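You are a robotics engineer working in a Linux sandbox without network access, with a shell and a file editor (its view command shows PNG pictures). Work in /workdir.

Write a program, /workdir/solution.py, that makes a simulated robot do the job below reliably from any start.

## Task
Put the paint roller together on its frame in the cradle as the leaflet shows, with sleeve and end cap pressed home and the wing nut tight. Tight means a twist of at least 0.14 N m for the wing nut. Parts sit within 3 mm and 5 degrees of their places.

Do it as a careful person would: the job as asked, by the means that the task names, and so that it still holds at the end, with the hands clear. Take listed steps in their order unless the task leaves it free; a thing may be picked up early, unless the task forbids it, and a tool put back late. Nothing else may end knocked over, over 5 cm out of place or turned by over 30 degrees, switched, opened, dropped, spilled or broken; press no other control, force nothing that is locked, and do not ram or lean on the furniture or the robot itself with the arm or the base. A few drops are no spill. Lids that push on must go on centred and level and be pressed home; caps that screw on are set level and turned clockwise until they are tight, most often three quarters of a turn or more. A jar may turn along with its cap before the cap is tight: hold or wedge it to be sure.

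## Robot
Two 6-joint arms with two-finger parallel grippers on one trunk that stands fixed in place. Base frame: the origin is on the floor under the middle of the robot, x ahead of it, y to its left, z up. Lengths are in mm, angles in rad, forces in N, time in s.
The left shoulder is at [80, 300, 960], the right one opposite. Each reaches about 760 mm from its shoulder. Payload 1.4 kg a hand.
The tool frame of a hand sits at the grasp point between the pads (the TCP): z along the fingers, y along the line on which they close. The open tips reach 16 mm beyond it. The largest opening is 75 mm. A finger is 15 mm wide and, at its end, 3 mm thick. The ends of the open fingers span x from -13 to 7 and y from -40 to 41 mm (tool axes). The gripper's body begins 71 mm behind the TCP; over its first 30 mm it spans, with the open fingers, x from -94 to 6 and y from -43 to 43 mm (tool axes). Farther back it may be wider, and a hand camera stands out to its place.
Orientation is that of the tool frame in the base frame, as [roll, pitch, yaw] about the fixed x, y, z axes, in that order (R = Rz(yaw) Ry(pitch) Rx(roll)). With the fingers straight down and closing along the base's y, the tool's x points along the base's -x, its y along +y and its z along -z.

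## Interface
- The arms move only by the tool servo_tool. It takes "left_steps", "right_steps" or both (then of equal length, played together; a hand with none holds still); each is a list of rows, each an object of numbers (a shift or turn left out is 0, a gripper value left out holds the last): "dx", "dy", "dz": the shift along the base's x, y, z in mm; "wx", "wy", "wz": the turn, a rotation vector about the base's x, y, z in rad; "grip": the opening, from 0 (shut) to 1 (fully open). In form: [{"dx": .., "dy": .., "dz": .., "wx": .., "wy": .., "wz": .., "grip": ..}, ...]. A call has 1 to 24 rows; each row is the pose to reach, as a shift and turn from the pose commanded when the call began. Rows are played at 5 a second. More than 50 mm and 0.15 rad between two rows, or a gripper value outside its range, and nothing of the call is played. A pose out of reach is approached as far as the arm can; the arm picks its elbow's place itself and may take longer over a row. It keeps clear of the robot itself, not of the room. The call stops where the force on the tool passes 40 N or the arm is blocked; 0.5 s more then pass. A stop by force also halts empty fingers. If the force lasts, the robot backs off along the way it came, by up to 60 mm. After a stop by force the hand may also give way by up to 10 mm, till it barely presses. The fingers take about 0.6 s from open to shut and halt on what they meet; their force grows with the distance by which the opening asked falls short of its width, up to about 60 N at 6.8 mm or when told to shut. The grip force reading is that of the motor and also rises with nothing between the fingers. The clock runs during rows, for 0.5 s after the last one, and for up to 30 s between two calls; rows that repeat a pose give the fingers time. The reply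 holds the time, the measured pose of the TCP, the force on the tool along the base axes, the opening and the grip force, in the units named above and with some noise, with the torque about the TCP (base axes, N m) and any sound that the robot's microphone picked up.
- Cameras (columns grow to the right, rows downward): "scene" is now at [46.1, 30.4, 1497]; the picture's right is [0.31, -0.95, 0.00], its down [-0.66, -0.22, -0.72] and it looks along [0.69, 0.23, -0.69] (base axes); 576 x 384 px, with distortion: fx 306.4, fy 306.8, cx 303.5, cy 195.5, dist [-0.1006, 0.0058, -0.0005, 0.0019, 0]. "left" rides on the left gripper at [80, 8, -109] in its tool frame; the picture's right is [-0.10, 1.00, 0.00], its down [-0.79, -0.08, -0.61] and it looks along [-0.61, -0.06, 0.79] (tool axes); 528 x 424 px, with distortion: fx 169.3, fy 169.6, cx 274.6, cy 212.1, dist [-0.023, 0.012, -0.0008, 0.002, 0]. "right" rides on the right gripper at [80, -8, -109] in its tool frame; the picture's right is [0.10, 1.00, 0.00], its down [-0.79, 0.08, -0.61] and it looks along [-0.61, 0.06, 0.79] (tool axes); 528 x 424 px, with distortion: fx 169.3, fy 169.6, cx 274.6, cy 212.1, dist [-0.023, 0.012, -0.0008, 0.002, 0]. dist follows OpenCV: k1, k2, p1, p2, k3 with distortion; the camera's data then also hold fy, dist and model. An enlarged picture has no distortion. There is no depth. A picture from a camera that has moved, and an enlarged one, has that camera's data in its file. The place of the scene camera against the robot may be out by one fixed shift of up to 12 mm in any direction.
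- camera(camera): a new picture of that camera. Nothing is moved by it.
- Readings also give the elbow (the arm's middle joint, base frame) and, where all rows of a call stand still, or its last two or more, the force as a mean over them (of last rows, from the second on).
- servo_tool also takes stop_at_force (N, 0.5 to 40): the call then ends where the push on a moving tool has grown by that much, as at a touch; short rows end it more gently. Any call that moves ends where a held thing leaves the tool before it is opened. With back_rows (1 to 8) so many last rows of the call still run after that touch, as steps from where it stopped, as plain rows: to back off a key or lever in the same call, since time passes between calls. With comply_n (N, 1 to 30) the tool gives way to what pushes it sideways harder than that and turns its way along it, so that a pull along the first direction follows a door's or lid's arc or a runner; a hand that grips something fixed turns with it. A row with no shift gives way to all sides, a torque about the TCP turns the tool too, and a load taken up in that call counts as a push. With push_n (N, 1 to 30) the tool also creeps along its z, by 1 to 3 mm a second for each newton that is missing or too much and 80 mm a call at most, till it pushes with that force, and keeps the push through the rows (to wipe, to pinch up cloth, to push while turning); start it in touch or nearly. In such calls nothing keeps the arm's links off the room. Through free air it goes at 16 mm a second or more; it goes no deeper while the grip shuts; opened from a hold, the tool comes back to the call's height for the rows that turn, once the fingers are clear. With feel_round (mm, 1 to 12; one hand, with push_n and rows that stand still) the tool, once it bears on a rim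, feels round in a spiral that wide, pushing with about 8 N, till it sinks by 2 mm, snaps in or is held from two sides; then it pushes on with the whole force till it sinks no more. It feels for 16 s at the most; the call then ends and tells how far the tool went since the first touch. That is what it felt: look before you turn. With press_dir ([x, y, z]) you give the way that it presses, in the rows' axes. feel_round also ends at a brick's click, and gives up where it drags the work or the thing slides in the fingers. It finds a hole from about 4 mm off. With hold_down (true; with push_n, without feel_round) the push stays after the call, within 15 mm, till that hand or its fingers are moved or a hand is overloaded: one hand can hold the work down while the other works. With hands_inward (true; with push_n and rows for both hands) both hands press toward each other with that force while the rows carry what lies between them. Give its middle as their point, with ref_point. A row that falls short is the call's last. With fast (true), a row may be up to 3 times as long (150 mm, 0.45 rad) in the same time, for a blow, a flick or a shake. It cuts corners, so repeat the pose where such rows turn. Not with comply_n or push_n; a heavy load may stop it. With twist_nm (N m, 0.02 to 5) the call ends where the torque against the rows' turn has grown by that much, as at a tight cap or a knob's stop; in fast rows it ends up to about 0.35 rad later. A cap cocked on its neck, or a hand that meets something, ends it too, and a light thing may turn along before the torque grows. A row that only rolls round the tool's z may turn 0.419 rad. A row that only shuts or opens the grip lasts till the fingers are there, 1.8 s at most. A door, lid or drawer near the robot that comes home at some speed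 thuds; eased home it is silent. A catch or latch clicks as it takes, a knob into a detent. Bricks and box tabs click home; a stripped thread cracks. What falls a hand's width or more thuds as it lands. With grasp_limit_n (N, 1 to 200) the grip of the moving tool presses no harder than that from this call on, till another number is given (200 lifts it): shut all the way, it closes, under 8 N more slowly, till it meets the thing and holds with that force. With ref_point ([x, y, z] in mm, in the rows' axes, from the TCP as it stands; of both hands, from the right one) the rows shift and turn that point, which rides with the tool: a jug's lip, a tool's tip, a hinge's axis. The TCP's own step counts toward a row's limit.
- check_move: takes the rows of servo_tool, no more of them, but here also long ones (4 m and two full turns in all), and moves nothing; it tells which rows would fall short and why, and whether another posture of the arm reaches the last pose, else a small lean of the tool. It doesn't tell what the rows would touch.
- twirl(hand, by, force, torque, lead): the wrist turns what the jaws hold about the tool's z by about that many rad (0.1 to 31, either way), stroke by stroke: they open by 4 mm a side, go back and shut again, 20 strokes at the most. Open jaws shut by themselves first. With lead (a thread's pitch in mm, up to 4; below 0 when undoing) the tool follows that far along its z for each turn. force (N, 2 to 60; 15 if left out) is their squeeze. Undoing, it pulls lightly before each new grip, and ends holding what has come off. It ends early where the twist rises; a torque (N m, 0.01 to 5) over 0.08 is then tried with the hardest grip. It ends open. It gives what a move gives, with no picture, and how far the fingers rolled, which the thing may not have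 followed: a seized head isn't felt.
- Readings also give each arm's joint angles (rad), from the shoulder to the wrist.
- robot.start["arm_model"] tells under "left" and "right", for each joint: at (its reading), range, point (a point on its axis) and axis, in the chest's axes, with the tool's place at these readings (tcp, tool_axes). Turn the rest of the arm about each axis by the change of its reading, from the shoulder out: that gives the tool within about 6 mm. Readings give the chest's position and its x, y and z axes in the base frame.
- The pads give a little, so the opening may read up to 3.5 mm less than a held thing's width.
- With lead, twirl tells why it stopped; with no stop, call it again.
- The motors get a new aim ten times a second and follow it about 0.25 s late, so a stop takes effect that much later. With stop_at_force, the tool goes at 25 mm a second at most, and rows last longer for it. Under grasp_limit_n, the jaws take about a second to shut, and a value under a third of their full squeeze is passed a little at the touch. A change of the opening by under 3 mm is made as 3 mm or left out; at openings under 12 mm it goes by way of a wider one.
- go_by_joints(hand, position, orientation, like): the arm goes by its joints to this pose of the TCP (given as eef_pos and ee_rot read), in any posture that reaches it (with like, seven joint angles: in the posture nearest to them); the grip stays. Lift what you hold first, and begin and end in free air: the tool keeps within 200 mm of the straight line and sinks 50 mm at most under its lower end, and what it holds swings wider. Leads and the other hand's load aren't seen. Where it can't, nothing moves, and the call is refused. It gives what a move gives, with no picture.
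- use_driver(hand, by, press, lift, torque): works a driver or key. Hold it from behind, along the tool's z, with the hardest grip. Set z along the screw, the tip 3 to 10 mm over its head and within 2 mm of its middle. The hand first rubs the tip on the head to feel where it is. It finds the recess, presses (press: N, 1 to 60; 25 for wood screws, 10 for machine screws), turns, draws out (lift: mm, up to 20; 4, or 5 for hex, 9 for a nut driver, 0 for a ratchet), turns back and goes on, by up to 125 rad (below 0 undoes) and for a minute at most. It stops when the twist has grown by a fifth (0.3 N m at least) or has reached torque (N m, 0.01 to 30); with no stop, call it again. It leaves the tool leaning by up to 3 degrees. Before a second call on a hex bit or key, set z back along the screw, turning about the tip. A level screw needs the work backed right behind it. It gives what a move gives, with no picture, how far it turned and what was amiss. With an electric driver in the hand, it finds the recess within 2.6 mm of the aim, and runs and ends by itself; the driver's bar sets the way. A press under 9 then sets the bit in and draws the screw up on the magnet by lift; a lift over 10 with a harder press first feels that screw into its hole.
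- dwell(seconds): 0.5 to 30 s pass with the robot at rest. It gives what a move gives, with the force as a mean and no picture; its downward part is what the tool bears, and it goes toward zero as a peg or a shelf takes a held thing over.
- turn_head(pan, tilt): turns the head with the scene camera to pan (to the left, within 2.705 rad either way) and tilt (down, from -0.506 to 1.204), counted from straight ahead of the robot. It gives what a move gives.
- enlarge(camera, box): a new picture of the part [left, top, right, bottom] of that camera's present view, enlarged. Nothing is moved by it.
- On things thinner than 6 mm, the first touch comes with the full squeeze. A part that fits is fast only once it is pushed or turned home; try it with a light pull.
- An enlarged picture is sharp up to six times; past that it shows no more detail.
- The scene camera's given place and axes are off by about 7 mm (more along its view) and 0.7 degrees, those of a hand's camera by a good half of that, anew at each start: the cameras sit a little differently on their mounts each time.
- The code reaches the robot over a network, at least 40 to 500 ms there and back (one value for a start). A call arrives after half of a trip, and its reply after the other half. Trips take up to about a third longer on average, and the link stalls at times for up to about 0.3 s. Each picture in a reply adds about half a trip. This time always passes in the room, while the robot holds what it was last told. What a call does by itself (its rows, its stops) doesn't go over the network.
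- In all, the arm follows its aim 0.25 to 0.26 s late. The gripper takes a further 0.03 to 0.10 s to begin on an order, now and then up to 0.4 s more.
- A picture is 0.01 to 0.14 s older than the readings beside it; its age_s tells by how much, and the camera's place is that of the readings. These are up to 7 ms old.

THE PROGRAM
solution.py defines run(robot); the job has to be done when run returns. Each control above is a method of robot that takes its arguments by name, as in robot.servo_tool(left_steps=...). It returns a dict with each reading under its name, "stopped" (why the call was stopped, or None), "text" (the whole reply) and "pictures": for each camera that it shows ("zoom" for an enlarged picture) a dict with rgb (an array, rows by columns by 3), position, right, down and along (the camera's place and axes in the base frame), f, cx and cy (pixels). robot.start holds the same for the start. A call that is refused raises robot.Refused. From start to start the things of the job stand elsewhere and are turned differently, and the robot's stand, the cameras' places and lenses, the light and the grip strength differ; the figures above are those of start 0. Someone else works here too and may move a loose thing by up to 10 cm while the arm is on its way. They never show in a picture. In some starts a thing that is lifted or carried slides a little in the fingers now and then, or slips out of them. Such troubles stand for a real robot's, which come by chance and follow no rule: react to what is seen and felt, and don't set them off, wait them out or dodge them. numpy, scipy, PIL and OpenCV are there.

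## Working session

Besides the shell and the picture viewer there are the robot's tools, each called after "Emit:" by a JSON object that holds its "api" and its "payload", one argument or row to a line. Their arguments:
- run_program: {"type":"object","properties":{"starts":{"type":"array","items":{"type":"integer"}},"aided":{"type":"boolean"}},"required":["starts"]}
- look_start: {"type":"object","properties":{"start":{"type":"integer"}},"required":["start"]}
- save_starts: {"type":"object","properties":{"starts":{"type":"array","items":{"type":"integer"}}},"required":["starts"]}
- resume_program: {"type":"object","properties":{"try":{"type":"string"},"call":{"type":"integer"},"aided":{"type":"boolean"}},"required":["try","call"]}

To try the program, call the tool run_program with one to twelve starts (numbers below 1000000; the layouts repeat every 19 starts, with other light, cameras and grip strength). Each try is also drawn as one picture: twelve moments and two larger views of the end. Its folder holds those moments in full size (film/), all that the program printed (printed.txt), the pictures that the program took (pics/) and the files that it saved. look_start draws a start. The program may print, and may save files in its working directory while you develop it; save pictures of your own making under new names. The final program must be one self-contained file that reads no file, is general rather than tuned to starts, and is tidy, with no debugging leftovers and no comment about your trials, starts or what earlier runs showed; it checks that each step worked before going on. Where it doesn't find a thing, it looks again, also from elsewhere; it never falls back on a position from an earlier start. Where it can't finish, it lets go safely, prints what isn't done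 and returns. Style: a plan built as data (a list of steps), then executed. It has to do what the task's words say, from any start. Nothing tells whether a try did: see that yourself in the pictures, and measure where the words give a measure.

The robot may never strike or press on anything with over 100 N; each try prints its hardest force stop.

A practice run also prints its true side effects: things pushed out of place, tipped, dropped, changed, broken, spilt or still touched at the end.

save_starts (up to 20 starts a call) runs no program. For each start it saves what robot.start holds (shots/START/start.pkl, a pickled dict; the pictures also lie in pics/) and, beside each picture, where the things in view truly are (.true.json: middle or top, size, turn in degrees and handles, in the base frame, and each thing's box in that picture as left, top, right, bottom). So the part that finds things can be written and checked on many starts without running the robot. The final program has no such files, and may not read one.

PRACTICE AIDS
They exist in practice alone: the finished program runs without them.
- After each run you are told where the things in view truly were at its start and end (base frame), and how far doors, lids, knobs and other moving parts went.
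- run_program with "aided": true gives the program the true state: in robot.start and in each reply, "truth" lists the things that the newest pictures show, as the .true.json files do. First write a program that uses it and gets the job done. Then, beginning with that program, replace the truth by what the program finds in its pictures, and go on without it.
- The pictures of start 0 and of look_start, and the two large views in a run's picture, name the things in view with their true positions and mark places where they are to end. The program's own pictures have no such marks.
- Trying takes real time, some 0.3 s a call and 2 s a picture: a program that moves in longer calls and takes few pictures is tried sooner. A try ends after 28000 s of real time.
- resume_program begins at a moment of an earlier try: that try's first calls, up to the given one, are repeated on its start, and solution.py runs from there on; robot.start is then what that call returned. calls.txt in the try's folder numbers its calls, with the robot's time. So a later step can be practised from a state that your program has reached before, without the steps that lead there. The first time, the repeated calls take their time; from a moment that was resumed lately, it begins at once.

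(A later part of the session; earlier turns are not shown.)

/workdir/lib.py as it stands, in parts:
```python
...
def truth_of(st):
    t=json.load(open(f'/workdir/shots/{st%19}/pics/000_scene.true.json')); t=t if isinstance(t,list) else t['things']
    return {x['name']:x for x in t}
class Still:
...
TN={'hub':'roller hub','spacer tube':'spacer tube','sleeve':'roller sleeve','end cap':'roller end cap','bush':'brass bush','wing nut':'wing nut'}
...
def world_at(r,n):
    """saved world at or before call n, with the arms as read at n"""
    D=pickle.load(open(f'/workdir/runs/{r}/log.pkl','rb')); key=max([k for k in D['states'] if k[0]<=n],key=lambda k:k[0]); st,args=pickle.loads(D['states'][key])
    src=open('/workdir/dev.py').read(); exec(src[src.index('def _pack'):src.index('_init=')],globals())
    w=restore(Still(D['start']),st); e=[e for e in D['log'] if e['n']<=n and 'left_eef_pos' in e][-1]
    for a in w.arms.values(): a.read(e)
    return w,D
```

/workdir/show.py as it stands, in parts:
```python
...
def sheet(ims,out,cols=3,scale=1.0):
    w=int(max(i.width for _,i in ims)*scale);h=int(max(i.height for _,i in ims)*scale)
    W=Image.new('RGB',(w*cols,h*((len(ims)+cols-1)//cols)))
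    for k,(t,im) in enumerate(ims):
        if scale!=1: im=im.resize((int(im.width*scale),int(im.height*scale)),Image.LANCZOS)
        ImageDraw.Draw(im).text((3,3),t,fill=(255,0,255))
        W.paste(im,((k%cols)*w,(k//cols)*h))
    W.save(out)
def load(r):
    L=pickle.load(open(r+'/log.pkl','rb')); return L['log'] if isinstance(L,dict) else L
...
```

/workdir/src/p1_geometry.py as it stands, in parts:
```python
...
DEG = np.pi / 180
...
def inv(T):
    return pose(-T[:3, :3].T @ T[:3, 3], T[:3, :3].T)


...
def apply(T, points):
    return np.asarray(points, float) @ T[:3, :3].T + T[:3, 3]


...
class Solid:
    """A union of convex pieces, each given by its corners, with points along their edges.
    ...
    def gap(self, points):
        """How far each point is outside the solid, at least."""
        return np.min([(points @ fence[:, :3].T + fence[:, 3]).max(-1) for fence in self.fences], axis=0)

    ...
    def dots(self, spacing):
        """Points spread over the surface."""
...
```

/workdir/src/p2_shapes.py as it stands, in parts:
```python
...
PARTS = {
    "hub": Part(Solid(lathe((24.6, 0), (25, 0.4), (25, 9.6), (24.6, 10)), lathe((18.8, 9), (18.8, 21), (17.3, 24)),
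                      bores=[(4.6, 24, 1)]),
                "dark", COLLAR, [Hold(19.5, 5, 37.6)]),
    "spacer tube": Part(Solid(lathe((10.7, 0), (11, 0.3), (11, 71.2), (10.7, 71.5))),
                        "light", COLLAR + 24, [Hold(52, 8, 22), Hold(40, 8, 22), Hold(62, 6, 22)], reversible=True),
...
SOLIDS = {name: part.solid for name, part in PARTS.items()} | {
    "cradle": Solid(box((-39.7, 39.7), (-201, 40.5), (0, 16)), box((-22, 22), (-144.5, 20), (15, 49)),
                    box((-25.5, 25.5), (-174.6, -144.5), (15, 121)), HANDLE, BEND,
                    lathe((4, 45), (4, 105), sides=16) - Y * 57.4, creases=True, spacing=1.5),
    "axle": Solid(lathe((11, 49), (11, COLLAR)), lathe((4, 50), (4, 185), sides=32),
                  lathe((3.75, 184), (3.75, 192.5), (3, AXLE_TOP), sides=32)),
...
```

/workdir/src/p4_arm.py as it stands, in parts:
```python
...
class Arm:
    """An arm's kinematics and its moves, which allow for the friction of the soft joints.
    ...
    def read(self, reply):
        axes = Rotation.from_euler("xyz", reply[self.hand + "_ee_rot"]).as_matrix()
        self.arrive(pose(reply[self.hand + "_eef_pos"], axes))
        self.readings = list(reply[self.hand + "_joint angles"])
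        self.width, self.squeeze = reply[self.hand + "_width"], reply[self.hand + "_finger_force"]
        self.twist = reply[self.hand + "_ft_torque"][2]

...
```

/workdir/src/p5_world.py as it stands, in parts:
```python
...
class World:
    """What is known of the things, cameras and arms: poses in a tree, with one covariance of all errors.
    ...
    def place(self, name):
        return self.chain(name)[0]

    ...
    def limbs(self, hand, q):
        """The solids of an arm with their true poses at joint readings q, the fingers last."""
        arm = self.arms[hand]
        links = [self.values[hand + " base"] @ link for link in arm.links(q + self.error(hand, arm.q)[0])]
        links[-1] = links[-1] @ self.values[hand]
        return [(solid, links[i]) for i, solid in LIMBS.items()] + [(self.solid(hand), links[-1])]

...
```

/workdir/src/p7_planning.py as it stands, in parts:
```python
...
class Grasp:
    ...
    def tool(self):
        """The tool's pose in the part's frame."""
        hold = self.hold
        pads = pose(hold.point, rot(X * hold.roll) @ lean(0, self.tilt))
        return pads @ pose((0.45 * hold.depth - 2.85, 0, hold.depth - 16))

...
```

```bash
cd /workdir; cat > t25.py <<'E'
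from lib import *
run,n,hand=sys.argv[1],int(sys.argv[2]),sys.argv[3]
w,D=world_at(run,n); a=w.arms[hand]
for e in D['log']:
    if n-3<=e['n']<=n and 'left_eef_pos' in e: print(e['n'],e['name'],e[hand+'_eef_pos'],e[hand+'_force'],e[hand+'_ft_torque'],e[hand+'_width'],len(e['args'].get(hand+'_steps',[])))
print(a.q/DEG, w.place('axle')[:3,3], w.place(hand)[:3,3])
for i,(s,T) in enumerate(w.limbs(hand,a.q)):
  for p in (s.pieces if i==3 else [s.corners]):
    S=Solid(p,spacing=50) if i==3 else s
    pts=apply(T,S.dots(5)); print(i,[ (n,round(SOLIDS[n].gap(apply(inv(w.place(n)),pts)).min())) for n in SOLIDS if n in w.values], round(pts[:,2].min()))
E
python3 t25.py 024_start29 412 left; python3 t25.py 024_start33 516 right; python3 t25.py 024_start20 535 right
```

```text
410 servo_tool [508.5, 167.1, 761.7] [1.3, -0.1, 0.7] [0.01, 0.05, -0.03] 44.2 8
412 servo_tool [504.9, 169.7, 751.2] [-1.5, 0.0, 2.1] [-0.05, -0.03, -0.04] 44.2 3
[-15.38  40.21  99.66   2.82   3.36   2.56] [615.4  144.31 739.48] [508.02 169.43 757.8 ]
0 [('hub', 326), ('spacer tube', 319), ('sleeve', 303), ('end cap', 307), ('bush', 308), ('wing nut', 236), ('cradle', 292), ('axle', 326), ('leaflet', 599)] 979
1 [('hub', 159), ('spacer tube', 130), ('sleeve', 113), ('end cap', 118), ('bush', 175), ('wing nut', 166), ('cradle', 141), ('axle', 137), ('leaflet', 367)] 924
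2 [('hub', 101), ('spacer tube', 92), ('sleeve', 76), ('end cap', 81), ('bush', 115), ('wing nut', 106), ('cradle', 108), ('axle', 99), ('leaflet', 300)] 864
3 [('hub', 62), ('spacer tube', 72), ('sleeve', 54), ('end cap', 60), ('bush', 57), ('wing nut', 55), ('cradle', 64), ('axle', 75), ('leaflet', 249)] 806
3 [('hub', 86), ('spacer tube', 100), ('sleeve', 83), ('end cap', 88), ('bush', 91), ('wing nut', 84), ('cradle', 86), ('axle', 100), ('leaflet', 284)] 840
3 [('hub', 151), ('spacer tube', 165), ('sleeve', 148), ('end cap', 153), ('bush', 78), ('wing nut', 42), ('cradle', 122), ('axle', 165), ('leaflet', 317)] 788
3 [('hub', 204), ('spacer tube', 218), ('sleeve', 200), ('end cap', 206), ('bush', 118), ('wing nut', 39), ('cradle', 172), ('axle', 218), ('leaflet', 336)] 771
4 [('hub', 55), ('spacer tube', 69), ('sleeve', 52), ('end cap', 57), ('bush', 11), ('wing nut', 54), ('cradle', 41), ('axle', 69), ('leaflet', 209)] 741
515 servo_tool [391.1, 19.8, 773.1] [-0.6, -0.1, 0.9] [-0.06, 0.03, -0.01] 38.7 8
516 servo_tool [391.4, 23.6, 762.8] [0.4, 0.3, 0.9] [-0.05, 0.03, -0.02] 38.7 3
[50.71 39.28 99.49  7.04 28.51 46.05] [562.98  43.54 739.76] [396.15  13.69 758.57]
0 [('hub', 340), ('spacer tube', 341), ('sleeve', 325), ('end cap', 328), ('bush', 342), ('wing nut', 231), ('cradle', 291), ('axle', 348), ('leaflet', 600)] 982
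1 [('hub', 178), ('spacer tube', 173), ('sleeve', 156), ('end cap', 161), ('bush', 173), ('wing nut', 167), ('cradle', 157), ('axle', 180), ('leaflet', 422)] 926
2 [('hub', 142), ('spacer tube', 156), ('sleeve', 139), ('end cap', 144), ('bush', 156), ('wing nut', 103), ('cradle', 142), ('axle', 156), ('leaflet', 363)] 861
3 [('hub', 121), ('spacer tube', 135), ('sleeve', 117), ('end cap', 123), ('bush', 134), ('wing nut', 50), ('cradle', 110), ('axle', 135), ('leaflet', 321)] 803
3 [('hub', 152), ('spacer tube', 166), ('sleeve', 149), ('end cap', 154), ('bush', 165), ('wing nut', 78), ('cradle', 136), ('axle', 166), ('leaflet', 356)] 837
3 [('hub', 213), ('spacer tube', 227), ('sleeve', 210), ('end cap', 216), ('bush', 227), ('wing nut', 73), ('cradle', 198), ('axle', 227), ('leaflet', 386)] 781
3 [('hub', 264), ('spacer tube', 278), ('sleeve', 260), ('end cap', 266), ('bush', 277), ('wing nut', 111), ('cradle', 249), ('axle', 278), ('leaflet', 407)] 763
4 [('hub', 118), ('spacer tube', 132), ('sleeve', 115), ('end cap', 120), ('bush', 132), ('wing nut', 0), ('cradle', 102), ('axle', 132), ('leaflet', 271)] 742
532 servo_tool [596.2, 80.4, 936.4] [-2.0, -1.3, 4.1] [-0.02, -0.08, -0.03] 23.4 4
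533 servo_tool [573.1, 65.8, 877.1] [0.5, 0.3, 0.8] [-0.03, 0.03, 0.02] 23.4 4
534 servo_tool [554.1, 53.8, 833.1] [-2.7, -2.0, -0.5] [0.01, 0.0, 0.0] 23.4 6
535 servo_tool [592.3, 77.5, 938.9] [-0.7, -0.3, 0.2] [-0.01, 0.02, -0.02] 23.4 10
[ 32.26    nan    nan    nan -12.98  -3.12] [608.92 103.86 739.88] [nan nan nan]Traceback (most recent call last):
  File "/workdir/t25.py", line 10, in <module>
    pts=apply(T,S.dots(5)); print(i,[ (n,round(SOLIDS[n].gap(apply(inv(w.place(n)),pts)).min())) for n in SOLIDS if n in w.values], round(pts[:,2].min()))
                                         ~~~~~^^^^^^^^^^^^^^^^^^^^^^^^^^^^^^^^^^^^^^^^^^^^^^^^^
ValueError: cannot convert float NaN to integer
```

```bash
cd /workdir; cat > t26.py <<'E'
from lib import *
for run in ('024_start30','024_start22'):
  D=pickle.load(open(f'runs/{run}/log.pkl','rb'))
  w=World(Still(D['start']))
  for hand,a in w.arms.items():
    Q=[];R=[];P=[]
    for e in D['log']:
        if 'left_eef_pos' in e: a.read(e); Q.append(a.q); R.append(np.array(a.readings)); P.append(e[hand+'_eef_pos'])
    Q,R,P=map(np.array,(Q,R,P)); ok=np.isfinite(Q).all(1); Q,R,P=Q[ok],R[ok],P[ok]; print(run,hand,'j3',R[:,2].std()); R=R[:,Arm.USED]
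    s=np.array([np.sign(np.corrcoef(Q[:,i],R[:,i])[0,1]) for i in range(6)]); d=(Q-s*R)*1e3
    print(s,np.median(d,0),d.std(0)); m=np.median(d,0)/1e3
    print(' pos err',(a.tool(s*R+m)[:,:3,3]-P).std(0), np.abs(a.tool(s*R+m)[:,:3,3]-P).max(0))
    still=np.abs(np.diff(P,axis=0)).max(1)<0.6; print(' still diff read',(np.diff(R,axis=0)[still]*1e3).std(0)/1.41,'ik',(np.diff(Q,axis=0)[still]*1e3).std(0)/1.41,'pos',np.diff(P,axis=0)[still].std(0)/1.41)
    print(D['start']['arm_model'][hand]['at'], a.low/DEG,a.high/DEG)
E
python3 t26.py
```

```text
024_start30 left j3 0.0
[-1.  1.  1.  1. -1. -1.] [   0.28    0.27 -239.99  239.52 1570.93    0.39] [0.68 0.95 1.61 1.8  1.11 0.95]
 pos err [0.25 0.32 0.42] [0.74 0.84 1.12]
 still diff read [0.48 0.41 0.55 0.75 0.94 1.69] ik [0.36 0.56 1.16 1.3  1.16 1.8 ] pos [0.11 0.16 0.11]
[-0.00506, 0.46478, 0.0, 1.62351, 1.05156, 1.58109, -0.0096] [-173.    -88.01   11.46  -74.23  -88.   -118.01] [148.   117.99 161.23 101.77  88.   117.99]
024_start30 right j3 0.0
[1. 1. 1. 1. 1. 1.] [    0.34     0.85  -240.32   239.83 -1570.61     0.14] [0.91 0.85 1.36 1.3  1.08 1.03]
 pos err [0.24 0.29 0.37] [0.95 0.74 1.65]
 still diff read [0.37 0.3  0.45 0.33 0.46 0.53] ik [0.32 0.38 0.62 0.66 0.69 0.62] pos [0.07 0.08 0.08]
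[0.00646, 0.14067, 0.0, 2.07083, 0.92852, 1.56207, -0.01117] [-148.    -88.     11.46  -74.25  -88.   -117.99] [173.   118.   161.25 101.75  88.   118.01]
024_start22 left j3 0.0
[-1.  1.  1.  1. -1. -1.] [   0.16    0.51 -240.44  240.28 1570.98    0.28] [0.62 1.09 1.91 1.72 1.02 1.  ]
 pos err [0.23 0.27 0.42] [0.93 0.9  1.25]
 still diff read [0.43 0.27 0.38 0.4  1.   1.2 ] ik [0.33 0.44 0.89 0.91 1.07 1.2 ] pos [0.08 0.12 0.07]
[-0.00017, 0.46496, 0.0, 1.63398, 1.03812, 1.5591, -0.00942] [-172.99  -88.     11.46  -74.26  -88.   -118.  ] [148.01 118.   161.25 101.74  88.   118.  ]
024_start22 right j3 0.0
[1. 1. 1. 1. 1. 1.] [   -0.37     0.45  -240.65   240.14 -1571.08    -0.14] [0.75 2.16 4.26 3.29 1.16 1.35]
 pos err [0.24 0.31 0.39] [0.95 0.83 1.4 ]
 still diff read [0.4  0.47 0.83 0.88 0.92 1.12] ik [0.34 0.58 1.16 1.3  1.13 1.17] pos [0.1  0.08 0.1 ]
[0.00489, 0.1405, 0.0, 2.07363, 0.92764, 1.57865, -0.0096] [-148.01  -88.     11.46  -74.24  -88.   -118.01] [172.99 118.   161.26 101.76  88.   117.99]
```

```bash
cd /workdir; grep -v "   at " runs/024_start31/notes.txt | cut -c1-130 | awk 'NR<14 || NR>62' | head -50; echo; grep -v "   at " runs/024_start24/notes.txt | cut -c1-130 | head -60; python3 - <<'E'
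from lib import *
w,D=world_at('024_start34',628); print(w.place('wing nut'), w.parents)
E
ls runs/024_start34; tail -30 runs/024_start34/result.txt 2>/dev/null
```

```text
[0 t0] > get_ready ()
[8 t9] > calibrate (left)
[15 t30] > calibrate (right)
[21 t46] > make_room ()
[21 t46] > survey ()
[29 t46]     ease = 0.55
[29 t46]     ease = 0.55
[29 t46]     ease = 0.52
[29 t46]     ease = 0.55
[29 t46]     ease = -1
[29 t46]     ease = -1
[29 t46]     ease = 0.41
[29 t46] > mount (hub)
[333 t521]     measure = 1.40
[337 t526]     measure = 1.38
[339 t531] STOP stopped in row 5 (left hand): the arm was blocked (hand on something outside); the commanded pose is now the measu
[341 t531]     measure = 1.26
[345 t536]     measure = 1.53
[345 t536] TROUBLE the end cap isn't home
[345 t536] > recover ()
[349 t548] > press (end cap,24)
[361 t565]     measure = 1.27
[365 t570]     measure = 1.23
[369 t576]     measure = 1.27
[371 t580] STOP stopped in row 5 (left hand): the arm was blocked (hand on something outside); the commanded pose is now the measu
[373 t580]     measure = 1.12
[377 t585]     measure = 1.48
[377 t585] > mount (bush)
[377 t585] > survey ()
[381 t596] TROUBLE no hand can get at the bush
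[381 t596] > recover ()
[381 t596] > mount (bush)
[381 t596] > survey ()
[382 t596] TROUBLE no hand can get at the bush
[382 t596] > recover ()
[382 t596] > mount (bush)
[382 t596] > survey ()
[383 t596] TROUBLE no hand can get at the bush
[383 t596] > recover ()
[383 t596] > mount (bush)
[383 t596] > survey ()
[384 t596] TROUBLE no hand can get at the bush
[384 t596] > recover ()
[384 t596] > mount (bush)
[384 t596] > survey ()
[385 t596] TROUBLE no hand can get at the bush
[385 t596] > recover ()

[0 t0] > get_ready ()
[8 t10] > calibrate (left)
[15 t30] > calibrate (right)
[21 t45] > make_room ()
[21 t45] > survey ()
[29 t45]     ease = 0.55
[29 t45]     ease = 0.55
[29 t45]     ease = 0.19
[29 t45]     ease = 0.11
[29 t45]     ease = 0.55
[29 t45]     ease = 0.42
[29 t45]     ease = 0.41
[29 t45] > mount (hub)
[29 t45] > survey ()
[30 t45]     choose = (l/19.5/4,T[429.   7. 740.])
[30 t45] > pick (hub,l/19.5/4,T[538. 245. 740.])
[45 t103]    held [-0.97 -0.18  0.62 -0.62  0.13 -0.27] w 36.30
[45 t103] > set_down (hub,T[429.   7. 740.])
[53 t117] > survey ()
[56 t122]     choose = (r/19.5/48,None)
[56 t122] > pick (hub,r/19.5/48,T[431.  10. 740.])
[92 t174]    held [-0.46  0.17 -0.87  0.15  0.22  0.54] w 36.30
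[92 t174] > thread (hub)
[163 t269]     thread = (right,left)
[163 t269] > leave (hub)
[167 t274]     measure = -0.13
[167 t274] > mount (spacer tube)
[167 t274] > survey ()
[170 t284]     choose = (l/52/60,None)
[170 t284] > pick (spacer tube,l/52/60,T[553. 126. 740.])
[192 t317]    held [-1.79  0.11 -0.42  0.01  0.15 -0.03] w 20.50
[192 t317] > thread (spacer tube)
[236 t377]     thread = (left,right)
[236 t377] > leave (spacer tube)
[240 t381]     measure = -0.09
[240 t381] > mount (sleeve)
[240 t381] > survey ()
[243 t392]     choose = (l/92*/60,T[429.   7. 740.])
[243 t392] > pick (sleeve,l/92*/60,T[678. -77. 768.])
[288 t474]   unseen sleeve left
[288 t474] TROUBLE the sleeve has moved
[288 t474] > recover ()
[291 t483] > mount (sleeve)
[291 t483] > survey ()
[292 t483]   unseen sleeve scene
[293 t483]   unseen sleeve scene
[294 t483]     ease = -1
[294 t483] TROUBLE no hand can get at the sleeve
[294 t483] > recover ()
[294 t483] > mount (sleeve)
[294 t483] > survey ()
[295 t483]     ease = -1
[295 t483] TROUBLE no hand can get at the sleeve
[295 t483] > recover ()
[295 t483] > mount (sleeve)
[295 t483] > survey ()
[296 t483]     ease = -1
[296 t483] TROUBLE no hand can get at the sleeve
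[296 t483] > recover ()
[296 t483] > mount (sleeve)
[[  0.32  -0.82   0.47 565.46]
 [ -0.17   0.44   0.88 -97.45]
 [ -0.93  -0.36   0.   748.9 ]
 [  0.     0.     0.     1.  ]] {'left base': None, 'left': 'left base', 'left camera': 'left', 'right base': None, 'right': 'right base', 'right camera': 'right', 'scene camera': None, 'cradle': None, 'axle': 'cradle', 'leaflet': None, 'hub': 'axle', 'spacer tube': 'axle', 'sleeve': 'axle', 'end cap': 'axle', 'bush': 'axle', 'wing nut': None}
calls.txt
film
film.png
log.pkl
notes.txt
pics
printed.txt
solution.py
```

```bash
cd /workdir; cat show.py; python3 show.py 'runs/024_start34' '583-608' v/m1.png 5 0.6
```

```text
"""show.py 'runs/012_*' 'tagregex or n1-n2,n3' out cols scale [slice]"""
import sys,pickle,re,glob
from PIL import Image, ImageDraw
def sheet(ims,out,cols=3,scale=1.0):
    w=int(max(i.width for _,i in ims)*scale);h=int(max(i.height for _,i in ims)*scale)
    W=Image.new('RGB',(w*cols,h*((len(ims)+cols-1)//cols)))
    for k,(t,im) in enumerate(ims):
        if scale!=1: im=im.resize((int(im.width*scale),int(im.height*scale)),Image.LANCZOS)
        ImageDraw.Draw(im).text((3,3),t,fill=(255,0,255))
        W.paste(im,((k%cols)*w,(k//cols)*h))
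    W.save(out)
def load(r):
    L=pickle.load(open(r+'/log.pkl','rb')); return L['log'] if isinstance(L,dict) else L
def drawn(r,e,marks=True):
    im=Image.fromarray(list(e['pictures'].values())[0]['rgb']); d=ImageDraw.Draw(im); t=f"{r.split('start')[-1]}: {e['n']} {e['tag']} {e['args']['camera']}"
    for f in e.get('fits',[]):
        t+=f"\n{f['name']} {f['support']:.2f} {f['merit']:.2f}"
        for (u,v),g in zip(f['px'],f['good']):
            if marks: d.rectangle([u-.5,v-.5,u+.5,v+.5],fill=(0,255,0) if g else (255,0,0))
    return t,im
if __name__=='__main__':
    sel=sys.argv[2]
    ok=(lambda e:any(int(p.split('-')[0])<=e['n']<=int(p.split('-')[-1]) for p in sel.split(','))) if sel[0].isdigit() else (lambda e:re.fullmatch(sel,e['tag']+' '+e['args']['camera']))
    a=sys.argv[6] if len(sys.argv)>6 else ':'
    ims=[drawn(r,e,len(sys.argv)<8) for r in sorted(glob.glob(sys.argv[1])) for e in eval('L[%s]'%a,dict(L=[e for e in load(r) if e['pictures'] and ok(e)]))]
    sheet(ims,sys.argv[3],int(sys.argv[4]),float(sys.argv[5]))
```

View /workdir/v/m1.png

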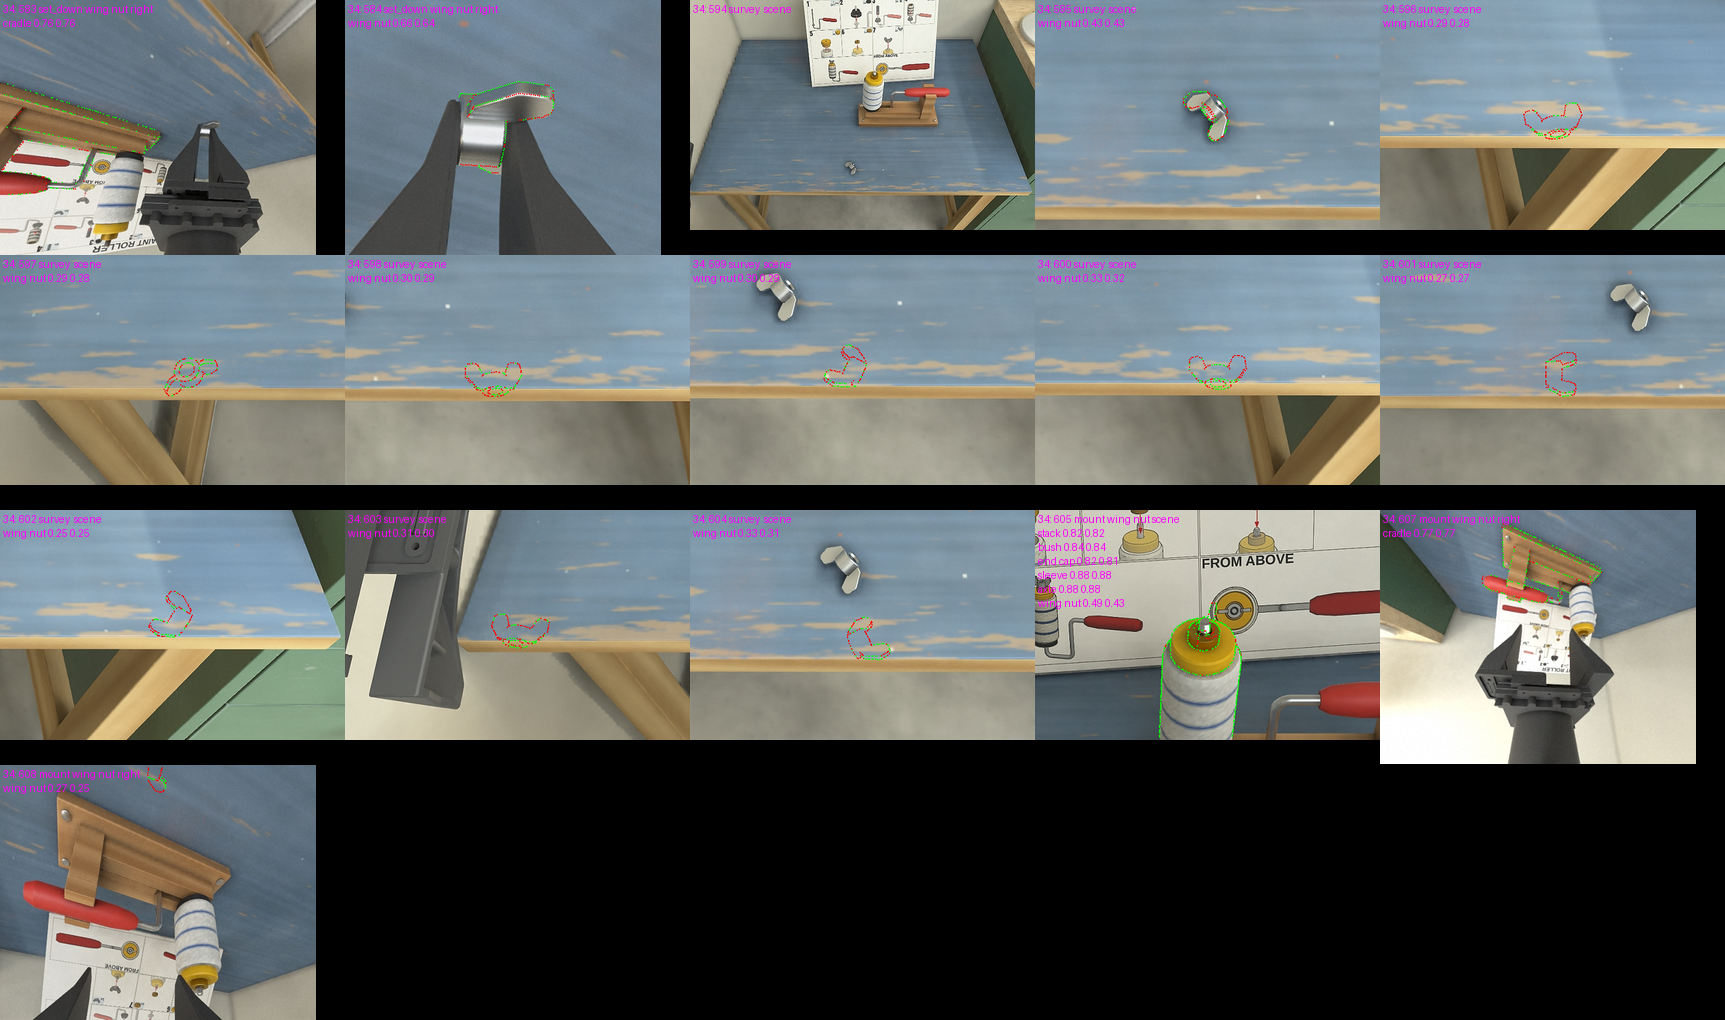

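View /workdir/runs/024_start34/film.png

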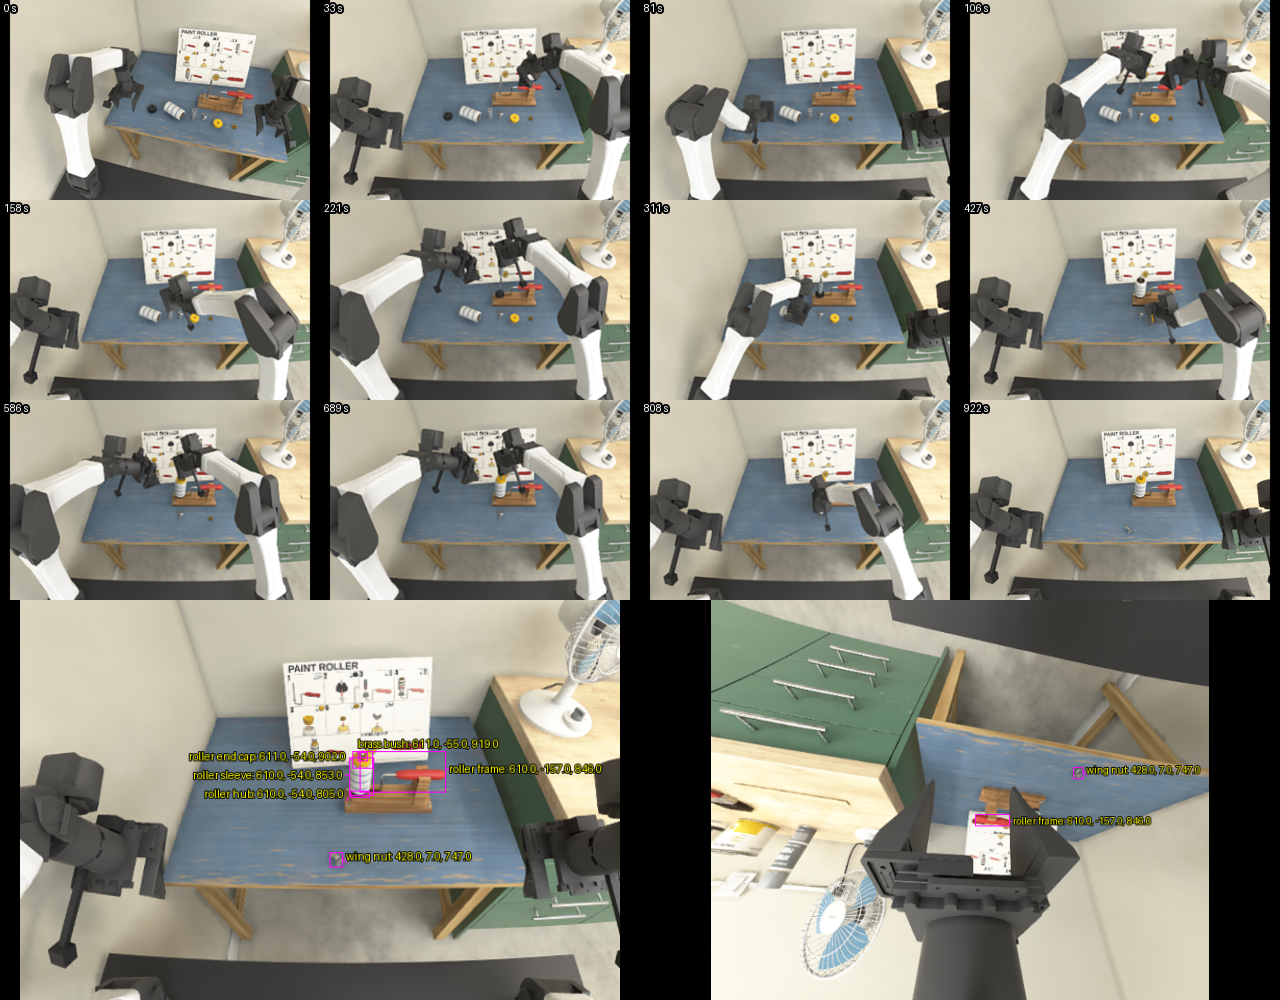

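```bash
cd /workdir; cat t17.py t18.py; python3 - <<'E'
from lib import *
for st in range(19):
    tr=truth_of(st); c=np.array(tr['roller frame']['centre'])+[0,102,0]
    print(st,c[:2],' '.join(f"{n[:4]}({(tr[TN[n]]['centre']-c)[0]:.0f},{(tr[TN[n]]['centre']-c)[1]:.0f}"+(f",y{tr[TN[n]]['yaw']:.0f}" if n in('sleeve','wing nut') else '')+')' for n in PARTS))
ims=[(str(s),Image.open(f'shots/{s}/pics/000_scene.png')) for s in (5,12,14,0)]
sheet(ims,'v/m1.png',2,1.4)
E
```

```text
exec(open('t13.py').read().split("if __name__")[0])
ims=[]
for st in eval(sys.argv[1]):
    w=true_world(st); im=Image.new('RGB',(900,620),'white'); d=ImageDraw.Draw(im); c=w.place('axle')[:3,3]
    P=lambda p:(490-(p[1]-c[1]),375-(p[0]-c[0]))
    for n in SOLIDS:
        for pc in SOLIDS[n].pieces:
            q=apply(w.place(n),pc); h=ConvexHull(q[:,:2]+np.random.rand(len(q),2)*1e-3); d.polygon([P(q[i]) for i in h.vertices],outline='black')
    for s in (300,-300): d.line([P((0,s)),P((2000,s))],fill='red')
    d.text((20,20),f'{st} axle {c}',fill='blue'); ims.append((str(st),im))
    print(st,{n:w.place(n)[:2,3].round().tolist() for n in PARTS})
sheet(ims,'v/m1.png',2,0.8)
exec(open('t13.py').read().split("if __name__")[0])
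st,n=int(sys.argv[1]),sys.argv[2]; w=true_world(st)
if len(sys.argv)<4:
  for m,p in PARTS.items():
    if m==n: break
    w.put(m,'axle',pose(Z*p.seat),np.zeros(6))
T=w.place(n); pl=alike(n,T)
for hand in HANDS:
  for k,h in enumerate(PARTS[n].holds):
    out=[]
    for t in h.tilts:
        g=Grasp(hand,h,t); tools=pl@g.tool; q=w.joints(hand,tools); q2=w.joints(hand,pose(Z*HOVER)@pl@g.before); l=np.minimum(w.arms[hand].leeway(q),w.arms[hand].leeway(q2)); ok=l>0.04
        if ok.any():
            c=clearance(w,hand,q[ok],h.opening,(n,other(hand))); c2=clearance(w,hand,q2[ok],h.opening,(n,other(hand))); i=np.argmax(np.minimum(c,c2))
            if min(c[i],c2[i])>-3: out.append(f'{t/DEG:.0f}:{c[i]:.1f}/{c2[i]:.0f}/l{l[ok][i]:.2f}')
    print(hand,k,*out)
0 [660.  95.] hub(-197,-140) spac(-208,112) slee(-57,262,y129) end (-155,6) bush(-160,-204) wing(-63,-122,y149)
1 [610.  95.] hub(-109,-6) spac(-95,265) slee(-135,142,y65) end (-71,-230) bush(-112,-112) wing(-226,-240,y72)
2 [560.  -5.] hub(-60,91) spac(69,42) slee(-34,304,y-39) end (-153,121) bush(-120,-347) wing(-154,-117,y159)
3 [610.  95.] hub(-102,59) spac(-132,135) slee(10,282,y106) end (-57,157) bush(-115,-117) wing(-157,-30,y-125)
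4 [560. 145.] hub(-153,1) spac(-20,140) slee(-159,131,y-174) end (-172,-266) bush(-145,-189) wing(-100,-275,y-175)
5 [610. -55.] hub(-68,298) spac(-55,178) slee(80,23,y166) end (-132,-113) bush(-117,-321) wing(-102,-236,y107)
6 [560.  45.] hub(-6,131) spac(-118,159) slee(-102,293,y-130) end (-92,-172) bush(-146,-235) wing(-99,105,y-88)
7 [610.  45.] hub(72,69) spac(-54,308) slee(-51,163,y6) end (-140,-210) bush(-72,74) wing(-128,-54,y116)
8 [560.  -5.] hub(-97,-81) spac(-69,86) slee(-26,201,y146) end (26,96) bush(-176,-88) wing(-167,-25,y-129)
9 [610. 145.] hub(-151,0) spac(-154,58) slee(-117,158,y6) end (-108,-224) bush(-174,-256) wing(-99,-118,y-76)
10 [610. 145.] hub(-52,217) spac(-38,85) slee(27,179,y8) end (-117,-203) bush(-97,21) wing(-236,-14,y-86)
11 [610.  95.] hub(-165,8) spac(-33,280) slee(-58,165,y-21) end (-171,-136) bush(-86,68) wing(-81,-162,y-1)
12 [510.  95.] hub(33,96) spac(-105,-217) slee(-163,135,y1) end (-131,-38) bush(74,-40) wing(-152,41,y97)
13 [510. -55.] hub(-186,-99) spac(79,148) slee(-49,280,y-79) end (-167,20) bush(-97,-2) wing(-46,-332,y142)
14 [560.  45.] hub(-171,4) spac(82,-93) slee(51,111,y36) end (-66,209) bush(-122,-296) wing(-52,-21,y96)
15 [610. -55.] hub(-106,274) spac(-110,53) slee(-105,155,y154) end (-126,-72) bush(-119,-159) wing(-95,-2,y-169)
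16 [560.  -5.] hub(-45,170) spac(-87,52) slee(75,100,y95) end (-178,9) bush(-130,-154) wing(-38,-317,y-177)
17 [560.  -5.] hub(-143,1) spac(-14,80) slee(-127,283,y-114) end (-193,-123) bush(-73,-265) wing(-109,-168,y119)
18 [560.  -5.] hub(-139,66) spac(135,307) slee(-43,168,y171) end (-158,-220) bush(-188,155) wing(-82,-42,y45)
```

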